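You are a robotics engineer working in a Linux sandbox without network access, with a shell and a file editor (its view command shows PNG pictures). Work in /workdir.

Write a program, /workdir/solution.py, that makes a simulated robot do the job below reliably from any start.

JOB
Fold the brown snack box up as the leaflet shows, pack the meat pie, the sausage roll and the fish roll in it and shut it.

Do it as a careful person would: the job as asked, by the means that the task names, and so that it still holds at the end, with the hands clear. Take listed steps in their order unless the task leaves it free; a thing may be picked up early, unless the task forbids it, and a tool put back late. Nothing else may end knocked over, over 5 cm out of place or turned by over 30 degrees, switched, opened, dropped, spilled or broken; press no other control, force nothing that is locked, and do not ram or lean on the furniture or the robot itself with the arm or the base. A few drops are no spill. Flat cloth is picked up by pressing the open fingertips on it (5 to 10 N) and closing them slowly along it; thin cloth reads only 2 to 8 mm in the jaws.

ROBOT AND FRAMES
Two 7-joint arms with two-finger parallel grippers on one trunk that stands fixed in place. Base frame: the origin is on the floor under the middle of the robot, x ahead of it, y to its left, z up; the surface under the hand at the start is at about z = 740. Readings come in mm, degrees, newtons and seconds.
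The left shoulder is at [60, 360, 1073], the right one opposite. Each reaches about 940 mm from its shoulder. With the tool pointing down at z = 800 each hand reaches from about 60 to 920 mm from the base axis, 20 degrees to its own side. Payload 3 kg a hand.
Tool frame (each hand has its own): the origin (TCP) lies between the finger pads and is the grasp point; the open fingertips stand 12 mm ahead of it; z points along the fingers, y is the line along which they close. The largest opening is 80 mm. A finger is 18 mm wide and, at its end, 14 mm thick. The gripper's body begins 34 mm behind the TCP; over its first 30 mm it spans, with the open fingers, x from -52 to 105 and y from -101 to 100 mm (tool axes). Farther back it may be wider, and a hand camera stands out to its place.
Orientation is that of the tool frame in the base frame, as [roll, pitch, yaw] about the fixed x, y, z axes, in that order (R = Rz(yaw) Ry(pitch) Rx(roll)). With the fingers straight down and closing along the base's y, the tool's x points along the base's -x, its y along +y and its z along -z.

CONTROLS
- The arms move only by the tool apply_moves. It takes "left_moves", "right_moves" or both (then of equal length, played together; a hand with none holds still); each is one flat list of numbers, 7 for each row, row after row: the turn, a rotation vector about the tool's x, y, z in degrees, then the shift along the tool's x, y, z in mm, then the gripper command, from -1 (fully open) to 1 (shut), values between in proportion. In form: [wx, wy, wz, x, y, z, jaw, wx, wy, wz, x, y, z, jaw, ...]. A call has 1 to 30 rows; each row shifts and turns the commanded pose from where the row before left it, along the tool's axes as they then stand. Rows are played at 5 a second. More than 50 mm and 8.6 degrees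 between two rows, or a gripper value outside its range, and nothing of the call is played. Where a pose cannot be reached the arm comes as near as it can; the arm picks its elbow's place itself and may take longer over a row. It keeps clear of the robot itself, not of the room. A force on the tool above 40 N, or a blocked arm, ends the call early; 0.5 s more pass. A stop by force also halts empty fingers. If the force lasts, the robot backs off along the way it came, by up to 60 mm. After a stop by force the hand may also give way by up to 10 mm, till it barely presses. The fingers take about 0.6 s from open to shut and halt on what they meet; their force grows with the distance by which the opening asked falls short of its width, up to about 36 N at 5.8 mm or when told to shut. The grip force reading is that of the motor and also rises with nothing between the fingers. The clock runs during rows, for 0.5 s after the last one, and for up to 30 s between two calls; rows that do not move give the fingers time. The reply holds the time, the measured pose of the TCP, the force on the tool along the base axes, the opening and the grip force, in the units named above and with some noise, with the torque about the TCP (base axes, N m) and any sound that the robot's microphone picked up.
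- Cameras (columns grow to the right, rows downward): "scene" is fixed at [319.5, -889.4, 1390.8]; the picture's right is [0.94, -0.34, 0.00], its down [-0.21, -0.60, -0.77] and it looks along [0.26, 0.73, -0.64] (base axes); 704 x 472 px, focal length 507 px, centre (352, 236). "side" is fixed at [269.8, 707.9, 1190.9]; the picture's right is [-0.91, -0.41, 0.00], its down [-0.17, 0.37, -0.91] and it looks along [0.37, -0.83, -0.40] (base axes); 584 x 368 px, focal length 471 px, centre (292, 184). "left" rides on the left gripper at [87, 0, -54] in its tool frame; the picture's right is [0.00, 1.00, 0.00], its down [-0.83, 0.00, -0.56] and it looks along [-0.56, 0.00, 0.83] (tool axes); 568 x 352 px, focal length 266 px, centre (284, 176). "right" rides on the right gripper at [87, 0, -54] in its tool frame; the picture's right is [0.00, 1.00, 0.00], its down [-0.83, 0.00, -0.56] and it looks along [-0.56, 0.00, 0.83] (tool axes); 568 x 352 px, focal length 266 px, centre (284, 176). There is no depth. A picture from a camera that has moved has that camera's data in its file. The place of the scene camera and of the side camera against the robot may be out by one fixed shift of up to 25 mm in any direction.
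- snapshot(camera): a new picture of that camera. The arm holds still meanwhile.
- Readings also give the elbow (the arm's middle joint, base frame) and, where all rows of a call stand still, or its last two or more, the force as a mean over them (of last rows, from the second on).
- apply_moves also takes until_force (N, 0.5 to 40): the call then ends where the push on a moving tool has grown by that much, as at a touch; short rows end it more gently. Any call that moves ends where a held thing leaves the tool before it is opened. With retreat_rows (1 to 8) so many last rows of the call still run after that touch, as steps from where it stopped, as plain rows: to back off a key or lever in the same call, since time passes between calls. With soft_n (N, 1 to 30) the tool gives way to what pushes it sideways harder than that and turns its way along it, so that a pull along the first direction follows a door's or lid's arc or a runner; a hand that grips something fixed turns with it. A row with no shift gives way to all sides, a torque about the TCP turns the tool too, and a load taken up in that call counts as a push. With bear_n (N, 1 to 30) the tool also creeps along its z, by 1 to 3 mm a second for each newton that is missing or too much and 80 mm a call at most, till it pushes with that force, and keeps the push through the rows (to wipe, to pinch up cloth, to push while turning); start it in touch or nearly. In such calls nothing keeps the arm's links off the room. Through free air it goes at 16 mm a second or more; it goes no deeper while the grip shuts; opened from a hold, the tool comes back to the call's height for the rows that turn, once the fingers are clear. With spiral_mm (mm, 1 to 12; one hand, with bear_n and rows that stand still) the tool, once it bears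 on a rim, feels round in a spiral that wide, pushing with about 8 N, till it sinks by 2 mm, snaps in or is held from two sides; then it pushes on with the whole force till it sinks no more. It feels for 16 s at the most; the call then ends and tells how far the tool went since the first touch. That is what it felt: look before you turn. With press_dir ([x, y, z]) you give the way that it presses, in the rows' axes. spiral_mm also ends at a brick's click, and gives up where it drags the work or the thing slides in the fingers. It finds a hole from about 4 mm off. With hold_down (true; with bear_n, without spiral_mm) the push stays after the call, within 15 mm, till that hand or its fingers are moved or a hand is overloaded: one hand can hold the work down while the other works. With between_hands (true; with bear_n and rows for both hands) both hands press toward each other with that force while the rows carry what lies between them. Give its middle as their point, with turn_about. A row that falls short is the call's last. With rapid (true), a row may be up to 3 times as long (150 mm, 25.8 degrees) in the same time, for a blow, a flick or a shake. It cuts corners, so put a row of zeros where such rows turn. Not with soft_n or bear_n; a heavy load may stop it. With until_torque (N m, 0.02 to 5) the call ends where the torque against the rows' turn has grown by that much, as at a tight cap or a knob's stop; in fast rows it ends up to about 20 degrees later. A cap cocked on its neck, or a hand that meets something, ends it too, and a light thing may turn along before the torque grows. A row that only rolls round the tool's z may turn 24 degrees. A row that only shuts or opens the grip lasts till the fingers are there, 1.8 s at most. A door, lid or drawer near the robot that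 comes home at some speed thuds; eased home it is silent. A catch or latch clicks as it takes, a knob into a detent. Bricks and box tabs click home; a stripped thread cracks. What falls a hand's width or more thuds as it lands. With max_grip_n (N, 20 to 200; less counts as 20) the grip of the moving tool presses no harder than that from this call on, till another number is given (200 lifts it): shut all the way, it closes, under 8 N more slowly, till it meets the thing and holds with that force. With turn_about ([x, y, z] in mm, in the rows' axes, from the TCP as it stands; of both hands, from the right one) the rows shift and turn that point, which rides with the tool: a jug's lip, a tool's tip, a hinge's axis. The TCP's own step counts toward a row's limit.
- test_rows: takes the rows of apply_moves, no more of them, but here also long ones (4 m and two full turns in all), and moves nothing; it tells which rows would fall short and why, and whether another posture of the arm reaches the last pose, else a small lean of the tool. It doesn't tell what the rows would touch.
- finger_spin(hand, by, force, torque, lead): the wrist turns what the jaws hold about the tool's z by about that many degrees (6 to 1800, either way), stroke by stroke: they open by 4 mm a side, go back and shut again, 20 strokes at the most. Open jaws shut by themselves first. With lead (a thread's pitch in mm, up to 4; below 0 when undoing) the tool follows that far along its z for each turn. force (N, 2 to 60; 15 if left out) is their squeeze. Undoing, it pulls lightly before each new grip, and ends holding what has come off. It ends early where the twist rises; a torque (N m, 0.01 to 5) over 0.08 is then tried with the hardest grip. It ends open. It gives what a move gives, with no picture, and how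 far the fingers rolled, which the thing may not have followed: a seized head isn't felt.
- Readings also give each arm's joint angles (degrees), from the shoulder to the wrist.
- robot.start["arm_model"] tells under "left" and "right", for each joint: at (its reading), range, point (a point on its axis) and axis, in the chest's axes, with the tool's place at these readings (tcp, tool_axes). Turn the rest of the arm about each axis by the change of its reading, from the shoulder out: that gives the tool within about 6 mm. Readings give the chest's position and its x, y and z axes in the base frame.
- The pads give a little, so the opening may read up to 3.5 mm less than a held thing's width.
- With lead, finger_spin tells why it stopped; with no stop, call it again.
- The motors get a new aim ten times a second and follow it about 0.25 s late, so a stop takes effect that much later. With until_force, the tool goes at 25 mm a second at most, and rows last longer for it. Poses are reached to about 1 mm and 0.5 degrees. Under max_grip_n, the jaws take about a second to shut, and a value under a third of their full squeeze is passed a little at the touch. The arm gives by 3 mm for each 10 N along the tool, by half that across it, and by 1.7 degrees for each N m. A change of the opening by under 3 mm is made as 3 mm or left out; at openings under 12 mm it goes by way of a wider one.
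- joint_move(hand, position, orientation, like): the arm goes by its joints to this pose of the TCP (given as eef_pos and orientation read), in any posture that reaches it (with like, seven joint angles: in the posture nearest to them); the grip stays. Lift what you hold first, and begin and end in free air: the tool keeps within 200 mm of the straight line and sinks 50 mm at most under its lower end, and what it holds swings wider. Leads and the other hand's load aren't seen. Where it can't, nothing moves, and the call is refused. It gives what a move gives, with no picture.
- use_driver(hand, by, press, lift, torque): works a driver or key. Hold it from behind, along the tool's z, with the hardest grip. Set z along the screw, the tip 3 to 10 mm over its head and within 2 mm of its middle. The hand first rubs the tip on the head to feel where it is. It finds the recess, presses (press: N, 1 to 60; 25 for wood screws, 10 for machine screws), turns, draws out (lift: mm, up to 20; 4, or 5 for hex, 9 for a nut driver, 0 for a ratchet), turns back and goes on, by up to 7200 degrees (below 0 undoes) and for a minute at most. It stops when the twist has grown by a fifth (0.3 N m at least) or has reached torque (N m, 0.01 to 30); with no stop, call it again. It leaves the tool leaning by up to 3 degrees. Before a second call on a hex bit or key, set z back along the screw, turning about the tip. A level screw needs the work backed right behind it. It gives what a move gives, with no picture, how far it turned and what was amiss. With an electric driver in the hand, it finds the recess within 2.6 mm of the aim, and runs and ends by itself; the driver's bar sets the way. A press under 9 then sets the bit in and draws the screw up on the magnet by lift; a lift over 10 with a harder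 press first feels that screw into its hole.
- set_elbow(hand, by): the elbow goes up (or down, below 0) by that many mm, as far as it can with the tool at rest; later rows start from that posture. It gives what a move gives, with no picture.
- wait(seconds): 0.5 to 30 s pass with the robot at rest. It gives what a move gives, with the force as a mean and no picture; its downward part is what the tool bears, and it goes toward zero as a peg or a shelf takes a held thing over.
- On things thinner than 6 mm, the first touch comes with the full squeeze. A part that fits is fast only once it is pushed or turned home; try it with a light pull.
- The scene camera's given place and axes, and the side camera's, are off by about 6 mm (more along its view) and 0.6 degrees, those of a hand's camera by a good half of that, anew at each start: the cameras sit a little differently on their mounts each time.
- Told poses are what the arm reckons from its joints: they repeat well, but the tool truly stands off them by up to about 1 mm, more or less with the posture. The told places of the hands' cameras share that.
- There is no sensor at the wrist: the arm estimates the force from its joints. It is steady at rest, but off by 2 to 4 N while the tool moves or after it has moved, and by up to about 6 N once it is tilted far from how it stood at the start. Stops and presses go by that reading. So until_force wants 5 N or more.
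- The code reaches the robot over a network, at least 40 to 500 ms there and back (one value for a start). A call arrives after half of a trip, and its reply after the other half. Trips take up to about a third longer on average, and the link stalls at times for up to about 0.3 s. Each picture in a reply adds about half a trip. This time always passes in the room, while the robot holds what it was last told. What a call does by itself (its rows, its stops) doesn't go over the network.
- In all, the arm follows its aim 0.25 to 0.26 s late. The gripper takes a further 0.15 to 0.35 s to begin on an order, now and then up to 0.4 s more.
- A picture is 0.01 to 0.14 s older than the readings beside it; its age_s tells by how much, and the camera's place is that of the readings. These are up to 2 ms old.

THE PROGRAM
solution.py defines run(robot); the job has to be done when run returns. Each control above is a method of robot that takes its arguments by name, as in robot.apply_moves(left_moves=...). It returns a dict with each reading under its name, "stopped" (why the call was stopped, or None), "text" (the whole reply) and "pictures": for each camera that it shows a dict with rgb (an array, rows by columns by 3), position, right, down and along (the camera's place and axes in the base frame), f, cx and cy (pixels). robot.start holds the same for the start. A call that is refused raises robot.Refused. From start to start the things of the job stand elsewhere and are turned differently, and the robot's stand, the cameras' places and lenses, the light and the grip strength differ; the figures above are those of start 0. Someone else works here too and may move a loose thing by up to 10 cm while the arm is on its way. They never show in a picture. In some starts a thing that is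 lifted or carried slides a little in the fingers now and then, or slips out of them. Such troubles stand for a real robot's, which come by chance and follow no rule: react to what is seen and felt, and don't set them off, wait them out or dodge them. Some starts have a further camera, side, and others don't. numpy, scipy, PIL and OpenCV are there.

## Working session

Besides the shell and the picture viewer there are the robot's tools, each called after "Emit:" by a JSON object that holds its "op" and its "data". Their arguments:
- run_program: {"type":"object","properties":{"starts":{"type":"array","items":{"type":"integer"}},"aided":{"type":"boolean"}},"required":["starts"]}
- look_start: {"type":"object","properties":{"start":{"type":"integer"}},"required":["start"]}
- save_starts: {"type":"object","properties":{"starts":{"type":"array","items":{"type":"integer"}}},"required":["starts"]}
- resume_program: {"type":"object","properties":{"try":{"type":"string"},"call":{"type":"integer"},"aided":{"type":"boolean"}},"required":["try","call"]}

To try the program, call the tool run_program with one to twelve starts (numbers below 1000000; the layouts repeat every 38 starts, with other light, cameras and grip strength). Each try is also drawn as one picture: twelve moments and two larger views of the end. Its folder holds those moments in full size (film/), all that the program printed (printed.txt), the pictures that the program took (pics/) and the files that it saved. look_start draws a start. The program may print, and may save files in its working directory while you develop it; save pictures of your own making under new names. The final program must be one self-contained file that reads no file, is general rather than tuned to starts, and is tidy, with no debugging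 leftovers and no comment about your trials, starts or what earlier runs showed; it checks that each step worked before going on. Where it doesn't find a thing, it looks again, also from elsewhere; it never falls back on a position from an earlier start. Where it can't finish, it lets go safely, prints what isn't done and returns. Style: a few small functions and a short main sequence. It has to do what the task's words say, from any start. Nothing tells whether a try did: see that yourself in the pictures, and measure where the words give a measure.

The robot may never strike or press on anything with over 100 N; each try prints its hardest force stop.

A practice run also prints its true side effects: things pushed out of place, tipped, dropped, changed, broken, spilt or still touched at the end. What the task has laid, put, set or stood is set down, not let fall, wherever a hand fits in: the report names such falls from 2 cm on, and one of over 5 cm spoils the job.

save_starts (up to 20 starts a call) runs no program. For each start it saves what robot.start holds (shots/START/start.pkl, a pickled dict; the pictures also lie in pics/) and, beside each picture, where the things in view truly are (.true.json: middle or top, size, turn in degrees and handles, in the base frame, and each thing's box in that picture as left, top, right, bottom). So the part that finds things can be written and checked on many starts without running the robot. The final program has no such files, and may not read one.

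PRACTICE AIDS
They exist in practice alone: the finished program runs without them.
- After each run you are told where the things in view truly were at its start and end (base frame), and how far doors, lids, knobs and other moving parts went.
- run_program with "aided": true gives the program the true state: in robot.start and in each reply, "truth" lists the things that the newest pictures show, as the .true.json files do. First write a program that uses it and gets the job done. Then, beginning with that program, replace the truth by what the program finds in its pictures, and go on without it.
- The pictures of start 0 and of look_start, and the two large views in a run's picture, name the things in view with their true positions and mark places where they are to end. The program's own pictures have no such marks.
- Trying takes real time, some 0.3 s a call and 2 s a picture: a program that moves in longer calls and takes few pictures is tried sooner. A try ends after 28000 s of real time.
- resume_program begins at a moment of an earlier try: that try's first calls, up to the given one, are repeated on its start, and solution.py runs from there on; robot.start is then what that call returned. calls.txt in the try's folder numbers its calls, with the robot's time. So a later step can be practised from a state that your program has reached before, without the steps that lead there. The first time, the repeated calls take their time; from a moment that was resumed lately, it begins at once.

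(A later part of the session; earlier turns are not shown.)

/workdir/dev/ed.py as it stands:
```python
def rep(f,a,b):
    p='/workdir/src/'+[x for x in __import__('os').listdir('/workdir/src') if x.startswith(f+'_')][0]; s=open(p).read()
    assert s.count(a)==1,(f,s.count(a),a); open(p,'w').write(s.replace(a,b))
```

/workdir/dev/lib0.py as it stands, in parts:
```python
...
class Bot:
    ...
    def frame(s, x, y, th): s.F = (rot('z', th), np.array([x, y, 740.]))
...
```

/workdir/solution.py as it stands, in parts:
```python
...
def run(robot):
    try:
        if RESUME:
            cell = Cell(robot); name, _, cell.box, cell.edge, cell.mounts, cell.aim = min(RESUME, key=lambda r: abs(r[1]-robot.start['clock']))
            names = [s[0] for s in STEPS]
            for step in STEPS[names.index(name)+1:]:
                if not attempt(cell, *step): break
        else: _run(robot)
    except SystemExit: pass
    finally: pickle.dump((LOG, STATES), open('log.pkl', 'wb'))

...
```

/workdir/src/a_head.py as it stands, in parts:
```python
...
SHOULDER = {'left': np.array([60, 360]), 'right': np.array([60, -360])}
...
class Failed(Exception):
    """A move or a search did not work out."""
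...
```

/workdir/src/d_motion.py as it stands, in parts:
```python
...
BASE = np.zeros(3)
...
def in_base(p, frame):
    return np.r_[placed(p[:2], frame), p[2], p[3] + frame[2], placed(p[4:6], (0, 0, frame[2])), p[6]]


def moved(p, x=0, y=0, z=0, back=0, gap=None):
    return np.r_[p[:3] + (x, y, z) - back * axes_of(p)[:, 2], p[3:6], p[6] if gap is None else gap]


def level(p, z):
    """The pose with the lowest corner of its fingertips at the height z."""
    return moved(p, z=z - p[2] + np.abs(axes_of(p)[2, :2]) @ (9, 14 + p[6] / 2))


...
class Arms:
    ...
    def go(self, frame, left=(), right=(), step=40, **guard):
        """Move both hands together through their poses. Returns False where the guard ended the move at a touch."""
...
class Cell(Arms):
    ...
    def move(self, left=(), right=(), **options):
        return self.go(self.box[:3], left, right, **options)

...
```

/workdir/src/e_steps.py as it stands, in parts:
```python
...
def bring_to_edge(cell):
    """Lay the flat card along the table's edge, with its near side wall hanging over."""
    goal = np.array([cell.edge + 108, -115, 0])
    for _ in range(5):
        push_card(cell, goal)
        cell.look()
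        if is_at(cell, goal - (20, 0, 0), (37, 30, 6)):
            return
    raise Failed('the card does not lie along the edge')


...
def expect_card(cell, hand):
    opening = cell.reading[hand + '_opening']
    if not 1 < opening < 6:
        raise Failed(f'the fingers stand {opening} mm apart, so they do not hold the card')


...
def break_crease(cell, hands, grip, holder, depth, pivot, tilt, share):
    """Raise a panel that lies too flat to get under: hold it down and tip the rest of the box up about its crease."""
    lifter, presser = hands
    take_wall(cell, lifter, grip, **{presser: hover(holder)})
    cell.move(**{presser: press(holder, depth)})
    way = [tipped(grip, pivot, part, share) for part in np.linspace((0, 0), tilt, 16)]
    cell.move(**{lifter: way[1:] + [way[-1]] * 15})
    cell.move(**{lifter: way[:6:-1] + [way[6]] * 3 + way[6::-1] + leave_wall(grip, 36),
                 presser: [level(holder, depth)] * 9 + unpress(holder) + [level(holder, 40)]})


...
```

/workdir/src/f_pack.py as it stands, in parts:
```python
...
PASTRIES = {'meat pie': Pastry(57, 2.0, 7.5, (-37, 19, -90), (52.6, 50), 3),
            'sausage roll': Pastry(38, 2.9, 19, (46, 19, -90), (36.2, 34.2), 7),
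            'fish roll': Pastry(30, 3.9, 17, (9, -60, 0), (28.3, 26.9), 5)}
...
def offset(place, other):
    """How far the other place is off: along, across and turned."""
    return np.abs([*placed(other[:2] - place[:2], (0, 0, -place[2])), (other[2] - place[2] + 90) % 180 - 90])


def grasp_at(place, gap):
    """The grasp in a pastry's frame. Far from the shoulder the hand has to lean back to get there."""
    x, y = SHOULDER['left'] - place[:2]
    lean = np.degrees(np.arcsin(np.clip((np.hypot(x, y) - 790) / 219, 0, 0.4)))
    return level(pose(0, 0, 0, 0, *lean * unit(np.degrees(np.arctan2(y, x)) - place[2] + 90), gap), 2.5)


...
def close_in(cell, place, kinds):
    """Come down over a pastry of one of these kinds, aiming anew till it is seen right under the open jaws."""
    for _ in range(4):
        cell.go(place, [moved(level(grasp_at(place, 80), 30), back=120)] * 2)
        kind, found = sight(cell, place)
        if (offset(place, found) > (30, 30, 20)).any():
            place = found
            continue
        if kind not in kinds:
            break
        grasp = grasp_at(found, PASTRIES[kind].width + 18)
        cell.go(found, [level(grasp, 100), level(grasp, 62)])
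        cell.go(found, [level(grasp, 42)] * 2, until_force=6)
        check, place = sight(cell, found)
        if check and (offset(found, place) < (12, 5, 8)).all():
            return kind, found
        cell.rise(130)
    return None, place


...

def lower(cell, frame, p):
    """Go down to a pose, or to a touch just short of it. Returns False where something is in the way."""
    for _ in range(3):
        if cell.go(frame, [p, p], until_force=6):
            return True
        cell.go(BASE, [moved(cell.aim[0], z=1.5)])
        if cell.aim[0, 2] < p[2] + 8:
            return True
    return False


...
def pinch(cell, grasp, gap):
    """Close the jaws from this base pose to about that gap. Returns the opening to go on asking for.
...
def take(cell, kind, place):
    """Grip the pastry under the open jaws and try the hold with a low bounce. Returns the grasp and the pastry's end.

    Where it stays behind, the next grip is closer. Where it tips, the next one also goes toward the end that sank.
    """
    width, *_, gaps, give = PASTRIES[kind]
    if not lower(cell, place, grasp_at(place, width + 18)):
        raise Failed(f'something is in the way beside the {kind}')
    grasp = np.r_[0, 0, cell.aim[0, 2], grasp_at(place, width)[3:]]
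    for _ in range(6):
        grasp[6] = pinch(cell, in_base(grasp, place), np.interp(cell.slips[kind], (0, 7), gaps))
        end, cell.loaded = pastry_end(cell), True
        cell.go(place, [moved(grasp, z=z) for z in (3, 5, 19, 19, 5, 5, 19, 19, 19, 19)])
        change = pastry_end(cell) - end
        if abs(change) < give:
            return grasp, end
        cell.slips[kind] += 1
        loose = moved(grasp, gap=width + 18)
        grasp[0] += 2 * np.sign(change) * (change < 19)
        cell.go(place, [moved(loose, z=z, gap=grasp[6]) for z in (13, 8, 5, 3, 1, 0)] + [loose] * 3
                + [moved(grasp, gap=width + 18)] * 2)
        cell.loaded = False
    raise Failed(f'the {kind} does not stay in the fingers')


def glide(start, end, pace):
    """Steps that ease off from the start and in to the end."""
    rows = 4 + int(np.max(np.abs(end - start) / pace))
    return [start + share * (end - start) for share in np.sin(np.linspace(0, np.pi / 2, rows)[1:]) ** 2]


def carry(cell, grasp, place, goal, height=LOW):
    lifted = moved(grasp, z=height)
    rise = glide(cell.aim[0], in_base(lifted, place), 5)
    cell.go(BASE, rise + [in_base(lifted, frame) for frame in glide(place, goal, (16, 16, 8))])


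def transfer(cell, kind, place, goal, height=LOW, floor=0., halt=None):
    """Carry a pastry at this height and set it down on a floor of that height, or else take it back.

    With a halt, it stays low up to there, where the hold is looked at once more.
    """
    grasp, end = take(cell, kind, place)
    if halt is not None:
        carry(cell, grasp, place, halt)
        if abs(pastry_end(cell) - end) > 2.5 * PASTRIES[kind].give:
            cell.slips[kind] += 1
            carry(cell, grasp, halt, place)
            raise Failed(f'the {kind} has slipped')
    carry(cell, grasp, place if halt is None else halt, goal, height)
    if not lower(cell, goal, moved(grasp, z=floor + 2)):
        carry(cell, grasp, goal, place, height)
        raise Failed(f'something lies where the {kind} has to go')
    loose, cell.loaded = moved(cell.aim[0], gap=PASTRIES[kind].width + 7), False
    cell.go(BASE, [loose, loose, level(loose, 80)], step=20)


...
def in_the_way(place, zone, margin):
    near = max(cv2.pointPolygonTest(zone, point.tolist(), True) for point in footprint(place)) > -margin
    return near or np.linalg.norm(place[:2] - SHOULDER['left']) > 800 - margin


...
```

```bash
cd /workdir; cp -r src dev/src_bak_121; cat > /tmp/e1.py <<'EOF'
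exec(open('/workdir/dev/ed.py').read())
rep('e', """    cell.move(**{lifter: way[1:] + [way[-1]] * 15})
""", """    cell.move(**{lifter: way[1:] + [way[-1]] * 15})
    expect_card(cell, lifter)
""")
rep('g', """    for _ in range(3):
        try:
            action(cell)""", """    for _ in range(4):
        try:
            action(cell)""")
rep('f', '''def lower(cell, frame, p):
    """Go down to a pose, or to a touch just short of it. Returns False where something is in the way."""
    for _ in range(3):
        if cell.go(frame, [p, p], until_force=6):
            return True
        cell.go(BASE, [moved(cell.aim[0], z=1.5)])
        if cell.aim[0, 2] < p[2] + 8:
            return True
    return False
''', '''def lower(cell, frame, p, short=8):
    """Go down to a pose, or to a touch that little short of it. Returns False where something is in the way."""
    for _ in range(3):
        if cell.go(frame, [p, p], until_force=6):
            return True
        cell.go(BASE, [moved(cell.aim[0], z=1.5)])
        if cell.aim[0, 2] < p[2] + short:
            return True
    return False


def straddle(cell, kind, place):
    """Lower the open jaws round the pastry under them. Returns their pose in its frame."""
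    grasp = grasp_at(place, PASTRIES[kind].width + 18)
    if not lower(cell, place, grasp):
        raise Failed(f'something is in the way beside the {kind}')
    return np.r_[0, 0, cell.aim[0, 2], grasp[3:]]
''')
rep('f', '''    width, *_, gaps, give = PASTRIES[kind]
    if not lower(cell, place, grasp_at(place, width + 18)):
        raise Failed(f'something is in the way beside the {kind}')
    grasp = np.r_[0, 0, cell.aim[0, 2], grasp_at(place, width)[3:]]
    for _ in range(6):''', '''    width, *_, gaps, give = PASTRIES[kind]
    grasp = straddle(cell, kind, place)
    for _ in range(6):''')
rep('f', "grasp[0] += 2 * np.sign(change) * (change < 19)", "grasp[0] += 2 * np.sign(change) * (kind == 'meat pie' and change < 19)")
rep('f', "Where it stays behind, the next grip is closer. Where it tips, the next one also goes toward the end that sank.",
 "Where it stays behind, the next grip is closer. Where the pie tips, that also goes toward the end that sank.")
rep('f', "    if not lower(cell, goal, moved(grasp, z=floor + 2)):", "    if not lower(cell, goal, moved(grasp, z=floor + 2), 16):")
rep('f', '''def grasp_at(place, gap):''', '''def distance(place):
    return np.linalg.norm(place[:2] - SHOULDER['left'])


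def grasp_at(place, gap):''')
rep('f', "(np.hypot(x, y) - 790) / 219", "(distance(place) - 790) / 219")
rep('f', "return near or np.linalg.norm(place[:2] - SHOULDER['left']) > 800 - margin", "return near or distance(place) > 800 - margin")
rep('f', '''    for _ in range(4):
        cell.go(place, [moved(level(grasp_at(place, 80), 30), back=120)] * 2)''', '''    for _ in range(5):
        cell.go(place, [moved(level(grasp_at(place, 80), 30), back=120)] * 2)''')
rep('f', '''        if check and (offset(found, place) < (12, 5, 8)).all():
            return kind, found
''', '''        if check and (offset(found, place) < (12, 5, 8)).all():
            if distance(found) < 818:
                return kind, found
            place = draw_nearer(cell, kind, found)
''')
rep('f', '''def carry(cell, grasp''', '''def draw_nearer(cell, kind, place):
    """Slide a pastry in from where the hand leans too much to lift it. Returns its new place."""
    loose = straddle(cell, kind, place)
    goal = place + np.r_[SHOULDER['left'] - place[:2], 0] * (1 - 798 / distance(place))
    grasp = moved(loose, z=1, gap=pinch(cell, in_base(loose, place), PASTRIES[kind].gaps[0]))
    cell.go(BASE, [in_base(grasp, frame) for frame in glide(place, goal, 6)])
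    cell.go(goal, [loose] * 3)
    return goal


def carry(cell, grasp''')
EOF
python /tmp/e1.py; python mk.py last="clear the" tries=4
```

```text
1298 lines
```

Emit:
{"op": "run_program", "data": {"starts": [26,33,37], "aided": true}}

```text
start 26: the program ran to its end; ended at 151 s after 79 calls; force stops 0; side effects: none; picture: runs/122_start26/film.png
truly, at the start (base frame, mm): brown snack box middle [670.0, -176.0, 741.0], turned -165.0 degrees; meat pie middle [525.0, 190.0, 753.0], turned -95.0 degrees; brown snack box inside top [670.0, -177.0, 743.0], turned -165.0 degrees; sausage roll middle [664.0, 201.0, 753.0], turned -14.0 degrees; fish roll middle [816.0, 130.0, 752.0], turned -164.0 degrees; brown snack box right back ear middle [587.0, -324.0, 741.0], turned to 0.0 degrees (shut 90.0, open 0.0); brown snack box back wall middle [701.0, -295.0, 741.0], turned to -0.0 degrees (shut 90.0, open 0.0); brown snack box right side middle [556.0, -206.0, 741.0], turned to 0.0 degrees (shut 90.0, open 0.0); brown snack box right lid wing middle [627.0, -440.0, 741.0], turned to 0.0 degrees (shut 90.0, open 0.0); brown snack box lid middle [731.0, -409.0, 741.0], turned to 0.0 degrees (shut 90.0, open 0.0); brown snack box left back ear middle [815.0, -265.0, 741.0], turned to 0.0 degrees (shut 90.0, open 0.0); brown snack box left side middle [784.0, -146.0, 741.0], turned to 0.0 degrees (shut 90.0, open 0.0); brown snack box left lid wing middle [836.0, -386.0, 741.0], turned to 0.0 degrees (shut 90.0, open 0.0); brown snack box right front ear middle [525.0, -87.0, 741.0], turned to -0.0 degrees (shut 90.0, open 0.0); brown snack box front wall middle [639.0, -57.0, 741.0], turned to -0.0 degrees (shut 90.0, open 0.0); brown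 snack box lid flap middle [759.0, -519.0, 741.0], turned to 0.0 degrees (shut 90.0, open 0.0)
truly, at the end (base frame, mm): brown snack box middle [670.0, -176.0, 741.0], turned -165.0 degrees; meat pie middle [556.0, 336.0, 753.0], turned -90.0 degrees; brown snack box inside top [670.0, -177.0, 743.0], turned -165.0 degrees; sausage roll middle [664.0, 322.0, 753.0], turned -90.0 degrees; fish roll middle [808.0, 250.0, 752.0], turned 90.0 degrees; brown snack box right lid wing middle [627.0, -440.0, 741.0], turned to 0.0 degrees (shut 90.0, open 0.0); brown snack box right back ear middle [587.0, -324.0, 741.0], turned to 0.0 degrees (shut 90.0, open 0.0); brown snack box lid middle [731.0, -409.0, 741.0], turned to 0.0 degrees (shut 90.0, open 0.0); brown snack box back wall middle [701.0, -295.0, 741.0], turned to -0.0 degrees (shut 90.0, open 0.0); brown snack box lid flap middle [759.0, -519.0, 741.0], turned to 0.0 degrees (shut 90.0, open 0.0); brown snack box right side middle [556.0, -206.0, 741.0], turned to 0.0 degrees (shut 90.0, open 0.0); brown snack box left lid wing middle [836.0, -386.0, 741.0], turned to 0.0 degrees (shut 90.0, open 0.0); brown snack box left back ear middle [815.0, -265.0, 741.0], turned to 0.0 degrees (shut 90.0, open 0.0); brown snack box right front ear middle [525.0, -87.0, 741.0], turned to -0.0 degrees (shut 90.0, open 0.0); brown snack box left side middle [784.0, -146.0, 741.0], turned to 0.0 degrees (shut 90.0, open 0.0); brown snack box front wall middle [639.0, -57.0, 741.0], turned to -0.0 degrees (shut 90.0, open 0.0)
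truly, parts that move: brown snack box right back ear turns from 90 (shut) to 0 (open) degrees: 0 at the start, 0 to 0 on the way, 0 at the end; brown snack box back wall turns from 90 (shut) to 0 (open) degrees: -0 at the start, -0 to -0 on the way, -0 at the end; brown snack box right side turns from 90 (shut) to 0 (open) degrees: 0 at the start, 0 to 0 on the way, 0 at the end; brown snack box right lid wing turns from 90 (shut) to 0 (open) degrees: 0 at the start, 0 to 0 on the way, 0 at the end; brown snack box lid turns from 90 (shut) to 0 (open) degrees: 0 at the start, 0 to 0 on the way, 0 at the end; brown snack box left back ear turns from 90 (shut) to 0 (open) degrees: 0 at the start, 0 to 0 on the way, 0 at the end; brown snack box left side turns from 90 (shut) to 0 (open) degrees: 0 at the start, 0 to 0 on the way, 0 at the end; brown snack box left lid wing turns from 90 (shut) to 0 (open) degrees: 0 at the start, 0 to 0 on the way, 0 at the end

start 33: the program ran to its end; ended at 102 s after 61 calls; force stops 0; side effects: none; picture: runs/122_start33/film.png
truly, at the start (base frame, mm): brown snack box middle [588.0, -87.0, 741.0], turned 169.0 degrees; meat pie middle [520.0, 227.0, 753.0], turned 74.0 degrees; brown snack box inside top [588.0, -89.0, 743.0], turned 169.0 degrees; sausage roll middle [639.0, 335.0, 753.0], turned -141.0 degrees; fish roll middle [665.0, 182.0, 752.0], turned -7.0 degrees; brown snack box back wall middle [564.0, -208.0, 741.0], turned to -0.0 degrees (shut 90.0, open 0.0); brown snack box left back ear middle [680.0, -231.0, 741.0], turned to 0.0 degrees (shut 90.0, open 0.0); brown snack box lid middle [541.0, -324.0, 741.0], turned to 0.0 degrees (shut 90.0, open 0.0); brown snack box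 left lid wing middle [647.0, -348.0, 741.0], turned to 0.0 degrees (shut 90.0, open 0.0); brown snack box left side middle [704.0, -110.0, 741.0], turned to 0.0 degrees (shut 90.0, open 0.0); brown snack box right back ear middle [449.0, -185.0, 741.0], turned to 0.0 degrees (shut 90.0, open 0.0); brown snack box right lid wing middle [435.0, -307.0, 741.0], turned to 0.0 degrees (shut 90.0, open 0.0); brown snack box right front ear middle [496.0, 56.0, 741.0], turned to -0.0 degrees (shut 90.0, open 0.0); brown snack box right side middle [472.0, -64.0, 741.0], turned to 0.0 degrees (shut 90.0, open 0.0); brown snack box lid flap middle [519.0, -435.0, 741.0], turned to 0.0 degrees (shut 90.0, open 0.0); brown snack box inner wall middle [624.0, 92.0, 741.0], turned to -0.0 degrees (shut 90.0, open 0.0)
truly, at the end (base frame, mm): brown snack box middle [588.0, -87.0, 741.0], turned 169.0 degrees; meat pie middle [520.0, 373.0, 753.0], turned 90.0 degrees; brown snack box inside top [588.0, -89.0, 743.0], turned 169.0 degrees; sausage roll middle [639.0, 335.0, 753.0], turned -141.0 degrees; fish roll middle [807.0, 228.0, 752.0], turned -90.0 degrees; brown snack box lid middle [541.0, -324.0, 741.0], turned to 0.0 degrees (shut 90.0, open 0.0); brown snack box left lid wing middle [647.0, -348.0, 741.0], turned to 0.0 degrees (shut 90.0, open 0.0); brown snack box lid flap middle [519.0, -435.0, 741.0], turned to 0.0 degrees (shut 90.0, open 0.0); brown snack box back wall middle [564.0, -208.0, 741.0], turned to -0.0 degrees (shut 90.0, open 0.0); brown snack box right lid wing middle [435.0, -307.0, 741.0], turned to 0.0 degrees (shut 90.0, open 0.0); brown snack box left back ear middle [680.0, -231.0, 741.0], turned to 0.0 degrees (shut 90.0, open 0.0);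 brown snack box right back ear middle [449.0, -185.0, 741.0], turned to 0.0 degrees (shut 90.0, open 0.0); brown snack box left side middle [704.0, -110.0, 741.0], turned to 0.0 degrees (shut 90.0, open 0.0); brown snack box right side middle [472.0, -64.0, 741.0], turned to 0.0 degrees (shut 90.0, open 0.0); brown snack box front wall middle [612.0, 34.0, 741.0], turned to -0.0 degrees (shut 90.0, open 0.0); brown snack box right front ear middle [496.0, 56.0, 741.0], turned to -0.0 degrees (shut 90.0, open 0.0)
truly, parts that move: brown snack box back wall turns from 90 (shut) to 0 (open) degrees: -0 at the start, -0 to -0 on the way, -0 at the end; brown snack box left back ear turns from 90 (shut) to 0 (open) degrees: 0 at the start, 0 to 0 on the way, 0 at the end; brown snack box lid turns from 90 (shut) to 0 (open) degrees: 0 at the start, 0 to 0 on the way, 0 at the end; brown snack box left lid wing turns from 90 (shut) to 0 (open) degrees: 0 at the start, 0 to 0 on the way, 0 at the end; brown snack box left side turns from 90 (shut) to 0 (open) degrees: 0 at the start, 0 to 0 on the way, 0 at the end; brown snack box right back ear turns from 90 (shut) to 0 (open) degrees: 0 at the start, 0 to 0 on the way, 0 at the end; brown snack box right lid wing turns from 90 (shut) to 0 (open) degrees: 0 at the start, 0 to 0 on the way, 0 at the end; brown snack box right front ear turns from 90 (shut) to 0 (open) degrees: -0 at the start, -0 to -0 on the way, -0 at the end

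start 37: the program ran to its end; ended at 118 s after 79 calls; force stops 0; side effects: none; picture: runs/122_start37/film.png
truly, at the start (base frame, mm): brown snack box middle [641.0, -150.0, 741.0], turned -179.0 degrees; meat pie middle [549.0, 197.0, 753.0], turned 19.0 degrees; brown snack box inside top [641.0, -152.0, 743.0], turned -179.0 degrees; sausage roll middle [677.0, 166.0, 753.0], turned -56.0 degrees; fish roll middle [824.0, 169.0, 752.0], turned 86.0 degrees; brown snack box back wall middle [643.0, -274.0, 741.0], turned to -0.0 degrees (shut 90.0, open 0.0); brown snack box right side middle [523.0, -152.0, 741.0], turned to 0.0 degrees (shut 90.0, open 0.0); brown snack box right back ear middle [525.0, -274.0, 741.0], turned to 0.0 degrees (shut 90.0, open 0.0); brown snack box left side middle [760.0, -149.0, 741.0], turned to 0.0 degrees (shut 90.0, open 0.0); brown snack box left back ear middle [761.0, -272.0, 741.0], turned to 0.0 degrees (shut 90.0, open 0.0); brown snack box front wall middle [640.0, -27.0, 741.0], turned to -0.0 degrees (shut 90.0, open 0.0); brown snack box lid middle [644.0, -392.0, 741.0], turned to 0.0 degrees (shut 90.0, open 0.0); brown snack box right front ear middle [522.0, -29.0, 741.0], turned to -0.0 degrees (shut 90.0, open 0.0); brown snack box wall top middle [640.0, 3.0, 741.0], turned to -0.0 degrees (shut 90.0, open 0.0); brown snack box right lid wing middle [536.0, -396.0, 741.0], turned to 0.0 degrees (shut 90.0, open 0.0); brown snack box left front ear middle [758.0, -27.0, 741.0], turned to -0.0 degrees (shut 90.0, open 0.0)
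truly, at the end (base frame, mm): brown snack box middle [641.0, -150.0, 741.0], turned -179.0 degrees; meat pie middle [544.0, 324.0, 753.0], turned -90.0 degrees; brown snack box inside top [641.0, -152.0, 743.0], turned -179.0 degrees; sausage roll middle [664.0, 311.0, 753.0], turned -90.0 degrees; fish roll middle [748.0, 300.0, 752.0], turned 90.0 degrees; brown snack box right lid wing middle [536.0, -396.0, 741.0], turned to 0.0 degrees (shut 90.0, open 0.0); brown snack box lid middle [644.0, -392.0, 741.0], turned to 0.0 degrees (shut 90.0, open 0.0); brown snack box lid flap middle [646.0, -505.0, 741.0], turned to 0.0 degrees (shut 90.0, open 0.0); brown snack box right back ear middle [525.0, -274.0, 741.0], turned to 0.0 degrees (shut 90.0, open 0.0); brown snack box back wall middle [643.0, -274.0, 741.0], turned to -0.0 degrees (shut 90.0, open 0.0); brown snack box left lid wing middle [752.0, -394.0, 741.0], turned to 0.0 degrees (shut 90.0, open 0.0); brown snack box left back ear middle [761.0, -272.0, 741.0], turned to 0.0 degrees (shut 90.0, open 0.0); brown snack box right side middle [523.0, -152.0, 741.0], turned to 0.0 degrees (shut 90.0, open 0.0); brown snack box left side middle [760.0, -149.0, 741.0], turned to 0.0 degrees (shut 90.0, open 0.0); brown snack box right front ear middle [522.0, -29.0, 741.0], turned to -0.0 degrees (shut 90.0, open 0.0); brown snack box front wall middle [640.0, -27.0, 741.0], turned to -0.0 degrees (shut 90.0, open 0.0)
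truly, parts that move: brown snack box back wall turns from 90 (shut) to 0 (open) degrees: -0 at the start, -0 to -0 on the way, -0 at the end; brown snack box right side turns from 90 (shut) to 0 (open) degrees: 0 at the start, 0 to 0 on the way, 0 at the end; brown snack box right back ear turns from 90 (shut) to 0 (open) degrees: 0 at the start, 0 to 0 on the way, 0 at the end; brown snack box left side turns from 90 (shut) to 0 (open) degrees: 0 at the start, 0 to 0 on the way, 0 at the end; brown snack box left back ear turns from 90 (shut) to 0 (open) degrees: 0 at the start, 0 to 0 on the way, 0 at the end; brown snack box front wall turns from 90 (shut) to 0 (open) degrees: -0 at the start, -0 to -0 on the way, -0 at the end; brown snack box lid turns from 90 (shut) to 0 (open) degrees: 0 at the start, 0 to 0 on the way, 0 at the end; brown snack box right front ear turns from 90 (shut) to 0 (open) degrees: -0 at the start, -0 to -0 on the way, -0 at the end
```

```bash
cd /workdir; for s in 26 33 37; do echo == $s; cut -c1-150 runs/122_start$s/log.txt; done
```

```text
== 26
[0] find the card
  [32] survey [ 669.5 -176.5   14.7] err [-0.4 -0.7  0.2] n=1174 q3 24 23
  edge 429.1727888167043 {'left': array([ 0.4,  0.6, -4.8,  0.3,  0.2,  0.1]), 'right': array([ 0.7,  4.6,  7.8,  0.2, -0.1,  0. ])}
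[32] clear the table
  [43] sight z=150 sausage roll [661.4 201.1 -13.9] off [2.1 0.8 0.6] err [-2.6 -0.6] 0
  [47] sight z=42 sausage roll [661.3 201.4 -13.8] off [0.1 0.2 0.1] err [-2.7 -0.3] 0
    shut 37.6 36.4 1.2
    hold 37.6 36.4 1.1 moved 2.5 of 79 ('sausage roll', 17.0)
    [67.7] L 122,485,4,-105,0,0,38 e 0,-1,-1 F 0,-1,0 36.4/1 q -19,22,-29,-68 | R -160,-217,220,75,0,0,80 e 0,0,0 F -2,1,0 80.1/0 q -31,24,-1,-97 | st
  [80] sight z=150 meat pie [524.3 189.9 -95.1] off [0.5 4.5 0.3] err [ 0.1 -0.7] -0
  [85] sight z=42 meat pie [523.9 189.2 -95.1] off [0.7 0.3 0. ] err [ 0.8 -1. ] -0
    [89.9] L -47,391,2,-110,0,0,53 e 1,0,0 F -2,0,1 52.0/2 q -3,18,-31,-52 | R -160,-217,220,75,0,0,80 e 0,0,0 F -1,1,0 80.1/0 q -31,24,-1,-97 | stopp
    shut 52.6 52.0 1.4
    hold 52.0 52.0 2.3 moved 0.6 of 76 ('meat pie', 19.0)
  [115] sight z=150 fish roll [815.2 129.8  16.2] off [1.3 0.8 0.1] err [-0.9  0.1] 0
  [119] sight z=42 fish roll [815.1 129.8  16.4] off [0.  0.  0.1] err [-0.9  0. ] 0
    shut 29.6 28.4 1.7
    hold 29.6 28.2 1.0 moved 0.4 of 97 ('fish roll', 19.0)
    [141.4] L 243,379,4,-105,0,0,30 e -1,-1,0 F 0,-1,0 28.2/1 q -18,44,-50,-62 | R -160,-217,220,75,0,0,80 e 0,0,0 F 0,0,1 80.1/0 q -31,24,-1,-97 | st
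== 33
[0] find the card
  [31] survey [589.5 -89.  -11.4] err [ 1.5 -1.6 -0.2] n=937 q3 25 10
  edge 432.44386079480364 {'left': array([-1.7, -1.1,  1.2, -0.4, -0. ,  0.2]), 'right': array([-1.4, -1.8, -3.1, -0.3, -0. ,  0.3])}
[31] clear the table
  [42] sight z=150 meat pie [ 521.4  227.6 -106.1] off [0.1 0.8 0.5] err [-0.9  1.1] -0
  [45] sight z=42 meat pie [ 521.8  228.6 -106.3] off [1.1 0.2 0.2] err [-2.1  1.3] -0
    [50.0] L -130,297,2,-95,0,0,53 e -1,-1,1 F 1,2,1 52.0/1 q 10,4,-8,-84 | R 30,-248,220,102,0,0,80 e 0,0,0 F 0,1,0 79.9/0 q -8,10,0,-88 | stopped in
    shut 52.6 52.0 1.6
    hold 52.0 52.0 1.7 moved 0.7 of 83 ('meat pie', 19.0)
  [72] sight z=150 fish roll [666.6 181.9  -6.9] off [2.7 0.6 0.9] err [1.6 0.1] 0
  [76] sight z=42 fish roll [665.6 181.6  -7.1] off [0.9 0.4 0.2] err [ 0.7 -0.3] -0
    shut 29.8 28.3 1.3
    hold 29.8 28.3 0.9 moved 0.5 of 109 ('fish roll', 18.0)
== 37
[0] find the card
  [28] survey [ 640.3 -151.3    0.8] err [-1.1 -1.2 -0. ] n=1205 q3 24 5
  edge 428.0650425500748 {'left': array([-3.5, -1.3, -9.7,  0. ,  0.2,  0. ]), 'right': array([ 2.1,  2.2, -3. , -0.2, -0.1,  0.3])}
[28] clear the table
  [36] sight z=150 meat pie [548.3 196.6  18.3] off [3.1 1.2 0.2] err [-0.8 -0.1] -1
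  [39] sight z=42 meat pie [548.2 196.6  18.2] off [0.2 0.  0.1] err [-0.9 -0.1] -1
    [42.2] L -87,349,2,18,0,0,53 e 1,0,0 F -2,1,1 51.8/2 q 6,10,-17,49 | R -74,-249,220,89,0,0,80 e 0,0,0 F -1,2,0 80.0/0 q -10,5,0,-95 | stopped in r
    shut 52.6 51.8 2.1
    hold 51.8 51.5 2.1 moved 0.8 of 77 ('meat pie', 19.0)
  [66] sight z=150 fish roll [823.2 169.  -94.2] off [1.  0.4 1.4] err [ 0.  -0.8] -0
  [69] sight z=42 fish roll [822.9 168.8 -93.9] off [0.2 0.3 0.2] err [ 0.2 -1.1] 0
    shut 29.4 27.9 1.4
    hold 29.4 27.9 1.0 moved 0.2 of 93 ('fish roll', 19.0)
  [93] sight z=150 sausage roll [675.1 167.  -55.6] off [1.4 0.2 0.1] err [-1.9 -1. ] 0
  [96] sight z=42 sausage roll [675.5 166.5 -55.6] off [0.7 0.  0. ] err [-1.3 -1. ] 0
    shut 37.5 36.3 1.0
    hold 37.5 36.3 1.5 moved 1.5 of 73 ('sausage roll', 18.0)
```

```bash
cd /workdir; head -24 runs/121_start26/log.txt | cut -c1-170; cat runs/121_start26/printed.txt; ls runs/121_start26; grep -h "off \[[2-9][0-9]\.\|off \[ *[0-9.]* *[2-9][0-9]\." runs/1[01][0-9]_*/log.txt runs/12*_*/log.txt | wc -l;  grep "off \[ *[2-9][0-9]\.\|off \[ *[0-9.]* *[2-9][0-9]\." runs/11[0-9]_*/log.txt runs/12*_*/log.txt | cut -c1-150
```

```text
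[0] find the card
  [33] survey [ 669.5 -176.6   14.7] err [-0.4 -0.8  0.2] n=1172 q3 24 25
  edge 429.3678126417973 {'left': array([ 0.4,  1.2, -4.6,  0.3,  0.1,  0.1]), 'right': array([ 0.8,  4.1,  8.3,  0.1, -0.1,  0. ])}
[33] clear the table
  [44] sight z=150 sausage roll [662.6 201.1 -14. ] off [1.  0.5 0.9] err [-1.4 -0.2] -0
  [48] sight z=42 sausage roll [662.5 200.9 -14.1] off [0.1 0.3 0.1] err [-1.5 -0.5] -0
    shut 37.6 36.2 0.5
    hold 37.6 36.4 2.1 moved 1.6 of 78 ('sausage roll', 18.0)
    [68.7] L 122,486,4,-105,0,0,38 e -1,0,1 F -1,-2,-1 36.4/1 q -19,22,-29,-67 | R -160,-217,220,75,0,0,80 e 0,0,0 F -1,1,0 80.1/0 q -33,26,-1,-96 | stopped in row 2 (lef
  [82] sight z=150 meat pie [524.4 189.4 -95.2] off [0.7 4.1 0.3] err [ 0.7 -0.6] -0
  [86] sight z=42 meat pie [524.  189.1 -95.1] off [0.3 0.3 0.1] err [ 0.9 -0.9] -0
    [90.9] L -47,391,2,-110,0,0,53 e 0,0,1 F 0,0,0 51.7/2 q -4,19,-32,-51 | R -160,-217,220,75,0,0,80 e 0,0,0 F -1,0,0 80.1/0 q -33,26,-1,-96 | stopped in row 3 (left han
    shut 52.6 51.5 1.5
    hold 51.5 51.5 2.5 moved 0.6 of 80 ('meat pie', 18.0)
  [116] sight z=150 fish roll [815.4 129.8  16.3] off [1.  0.9 0.2] err [-0.6  0. ] 0
  [121] sight z=42 sausage roll [850.2  71.2  14.3] off [17.  66.1  2. ] err [ 109.3 -293.3] -76
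  [124] sight z=156 fish roll [863.6  71.5  14.1] off [13.1  3.   0.2] err [-2.4  0.1] 0
  [129] sight z=50 fish roll [865.7  71.6  14.1] off [2.  0.4 0. ] err [-0.4 -0.3] 0
    [135.0] L 251,191,11,-1,-10,-14,31 e -1,0,-1 F 0,1,-2 30.8/1 q 11,34,-38,41 | R -160,-217,220,75,0,0,80 e 0,0,0 F 0,0,0 80.1/0 q -33,26,-1,-96 | stopped in row 1 (lef
    shut 29.4 29.2 1.3
    hold 29.4 29.1 0.5 moved 27.0 of 81 ('fish roll', 4.0)
    [148.8] L 251,191,11,-1,-10,-14,31 e -1,0,0 F -1,0,0 30.8/1 q 13,21,-26,40 | R -160,-217,220,75,0,0,80 e 0,0,0 F 0,1,0 80.1/0 q -33,26,-1,-96 | stopped in row 1 (left
    shut 29.6 29.2 1.8
    hold 29.6 29.2 1.1 moved 18.1 of 80 ('fish roll', 11.0)
Could not clear the table: hand out of reach, approached as far as the arm can: row 10 (row 10: the arm is stretched; short by 3.0 mm and 0.0 degrees).
Could not clear the table: hand out of reach, approached as far as the arm can: row 10 (row 10: the arm is stretched; short by 4.0 mm and 0.0 degrees).
Could not clear the table: the fish roll does not stay in the fingers.
Not done: clear the table, lay the card along the edge, fold up the near side, loosen the crease of the inner wall, fold up the far side, turn in the front ears, turn in the back ears, fold the inner wall, raise the front wall, roll the inner wall over, tuck in the back ears, raise the back wall, fold the near wing, fold the far wing, fold the flap, pack the meat pie, pack the sausage roll, pack the fish roll, shut the lid.
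calls.txt
film
film.png
log.pkl
log.txt
pics
printed.txt
solution.py
22
runs/111_start11/log.txt:  [47] sight z=150 meat pie [ 520.   359.4 -116.3] off [12.1 20.3 25. ] err [-0.4  0. ] 1
runs/111_start36/log.txt:  [92] sight z=42 meat pie [722.6 139.7 -55.4] off [30.1 61.9  3.9] err [ 96.2 188.9] -12
runs/111_start5/log.txt:  [113] sight z=42 fish roll [683.8 257.2 -16.1] off [78.5  1.8  1.3] err [-3.4  0.3] -0
runs/111_start9/log.txt:  [84] sight z=42 meat pie [776.3 304.3  -5.4] off [84.1 63.1  2.9] err [305.6 -21.8] -8
runs/114_start23/log.txt:  [143] sight z=42 sausage roll [820.5 164.3 -53.1] off [65.4 16.4  0.7] err [-20.2   1.8] -0
runs/116_start0/log.txt:  [42] sight z=42 meat pie [618.9 123.1 -83.9] off [20.5 66.9 12.6] err [-7.3  1.1] 0
runs/116_start11/log.txt:  [48] sight z=150 meat pie [ 519.4  359.7 -116.4] off [12.7 21.2 25.9] err [-0.7  0.4] 1
runs/116_start5/log.txt:  [81] sight z=150 sausage roll [ 426.3  201.9 -105.5] off [29.7 60.7  2.5] err [-1.9 -0.3] 1
runs/117_start23/log.txt:  [41] sight z=42 meat pie [716.4 201.6 -56.7] off [26.  78.2  2.8] err [58.3 84.3] -84
runs/117_start36/log.txt:  [40] sight z=42 sausage roll [733.9 100.9 -56. ] off [68.4 51.1  3.3] err [-11.2  -1.5] -0
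runs/121_start15/log.txt:  [42] sight z=42 meat pie [ 624.8  107.8 -124.8] off [26.4 65.2  9. ] err [-1.1  1.4] 1
runs/121_start26/log.txt:  [121] sight z=42 sausage roll [850.2  71.2  14.3] off [17.  66.1  2. ] err [ 109.3 -293.3] -76
```

```bash
cd /workdir; python mk.py last="clear the" tries=4 resume=121_start26:"find the"; sed -i 's/cell.mounts, cell.aim = min(RESUME/cell.mounts, _ = min(RESUME/' solution.py; awk '$2>120 && $2<126' runs/121_start26/calls.txt | cut -c1-100
```

```text
try 121_start26 call 19
1298 lines
64 120.9 s apply_moves
65 121.2 s snapshot
66 123.0 s apply_moves
67 124.5 s apply_moves
68 124.9 s snapshot
```

Emit:
{"op": "resume_program", "data": {"try": "121_start26", "call": 66, "aided": true}}

```text
start 26: the program ran to its end; ended at 188 s after 33 calls; force stops 0; side effects: none; picture: runs/123_start26/film.png
truly, at the start (base frame, mm): brown snack box middle [670.0, -176.0, 741.0], turned -165.0 degrees; meat pie middle [525.0, 190.0, 753.0], turned -95.0 degrees; brown snack box inside top [670.0, -177.0, 743.0], turned -165.0 degrees; sausage roll middle [664.0, 201.0, 753.0], turned -14.0 degrees; fish roll middle [816.0, 130.0, 752.0], turned -164.0 degrees; brown snack box right back ear middle [587.0, -324.0, 741.0], turned to 0.0 degrees (shut 90.0, open 0.0); brown snack box back wall middle [701.0, -295.0, 741.0], turned to -0.0 degrees (shut 90.0, open 0.0); brown snack box right side middle [556.0, -206.0, 741.0], turned to 0.0 degrees (shut 90.0, open 0.0); brown snack box right lid wing middle [627.0, -440.0, 741.0], turned to 0.0 degrees (shut 90.0, open 0.0); brown snack box lid middle [731.0, -409.0, 741.0], turned to 0.0 degrees (shut 90.0, open 0.0); brown snack box left back ear middle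 [815.0, -265.0, 741.0], turned to 0.0 degrees (shut 90.0, open 0.0); brown snack box left side middle [784.0, -146.0, 741.0], turned to 0.0 degrees (shut 90.0, open 0.0); brown snack box left lid wing middle [836.0, -386.0, 741.0], turned to 0.0 degrees (shut 90.0, open 0.0); brown snack box right front ear middle [525.0, -87.0, 741.0], turned to -0.0 degrees (shut 90.0, open 0.0); brown snack box front wall middle [639.0, -57.0, 741.0], turned to -0.0 degrees (shut 90.0, open 0.0); brown snack box lid flap middle [759.0, -519.0, 741.0], turned to 0.0 degrees (shut 90.0, open 0.0)
truly, at the end (base frame, mm): brown snack box middle [670.0, -176.0, 741.0], turned -165.0 degrees; meat pie middle [520.0, 349.0, 753.0], turned -90.0 degrees; brown snack box inside top [670.0, -177.0, 743.0], turned -165.0 degrees; sausage roll middle [663.0, 322.0, 753.0], turned -90.0 degrees; fish roll middle [808.0, 225.0, 752.0], turned 90.0 degrees; brown snack box right lid wing middle [627.0, -440.0, 741.0], turned to 0.0 degrees (shut 90.0, open 0.0); brown snack box right back ear middle [587.0, -324.0, 741.0], turned to 0.0 degrees (shut 90.0, open 0.0); brown snack box lid middle [731.0, -409.0, 741.0], turned to 0.0 degrees (shut 90.0, open 0.0); brown snack box back wall middle [701.0, -295.0, 741.0], turned to -0.0 degrees (shut 90.0, open 0.0); brown snack box lid flap middle [759.0, -519.0, 741.0], turned to 0.0 degrees (shut 90.0, open 0.0); brown snack box right side middle [556.0, -206.0, 741.0], turned to 0.0 degrees (shut 90.0, open 0.0); brown snack box left lid wing middle [836.0, -386.0, 741.0], turned to 0.0 degrees (shut 90.0, open 0.0); brown snack box left back ear middle [815.0, -265.0, 741.0], turned to 0.0 degrees (shut 90.0, open 0.0); brown snack box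 right front ear middle [525.0, -87.0, 741.0], turned to -0.0 degrees (shut 90.0, open 0.0); brown snack box left side middle [784.0, -146.0, 741.0], turned to 0.0 degrees (shut 90.0, open 0.0); brown snack box front wall middle [639.0, -57.0, 741.0], turned to -0.0 degrees (shut 90.0, open 0.0)
truly, parts that move: brown snack box right back ear turns from 90 (shut) to 0 (open) degrees: 0 at the start, 0 to 0 on the way, 0 at the end; brown snack box back wall turns from 90 (shut) to 0 (open) degrees: -0 at the start, -0 to -0 on the way, -0 at the end; brown snack box right side turns from 90 (shut) to 0 (open) degrees: 0 at the start, 0 to 0 on the way, 0 at the end; brown snack box right lid wing turns from 90 (shut) to 0 (open) degrees: 0 at the start, 0 to 0 on the way, 0 at the end; brown snack box lid turns from 90 (shut) to 0 (open) degrees: 0 at the start, 0 to 0 on the way, 0 at the end; brown snack box left back ear turns from 90 (shut) to 0 (open) degrees: 0 at the start, 0 to 0 on the way, 0 at the end; brown snack box left side turns from 90 (shut) to 0 (open) degrees: 0 at the start, 0 to 0 on the way, 0 at the end; brown snack box left lid wing turns from 90 (shut) to 0 (open) degrees: 0 at the start, 0 to 0 on the way, 0 at the end
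```

```bash
cd /workdir; cut -c1-150 runs/123_start26/log.txt
```

```text
[123] clear the table
  [133] sight z=156 fish roll [863.7  71.6  14.2] off [2.8 0.1 0.1] err [-2.4  0.2] 0
  [137] sight z=50 fish roll [866.1  71.9  14. ] off [2.5 0.3 0.1] err [ 0.1 -0.1] 0
  [154] sight z=151 fish roll [812.5  90.8  12.6] off [1.4 0.  1.6] err [-1.5  0.2] -0
  [158] sight z=43 fish roll [813.   90.8  12.7] off [0.6 0.1 0.1] err [-1.  0.] -0
    shut 29.6 28.2 1.6
    hold 29.6 28.6 1.9 moved 1.0 of 93 ('fish roll', 19.0)
```

```bash
cd /workdir; python mk.py tries=4
```

```text
1298 lines
```

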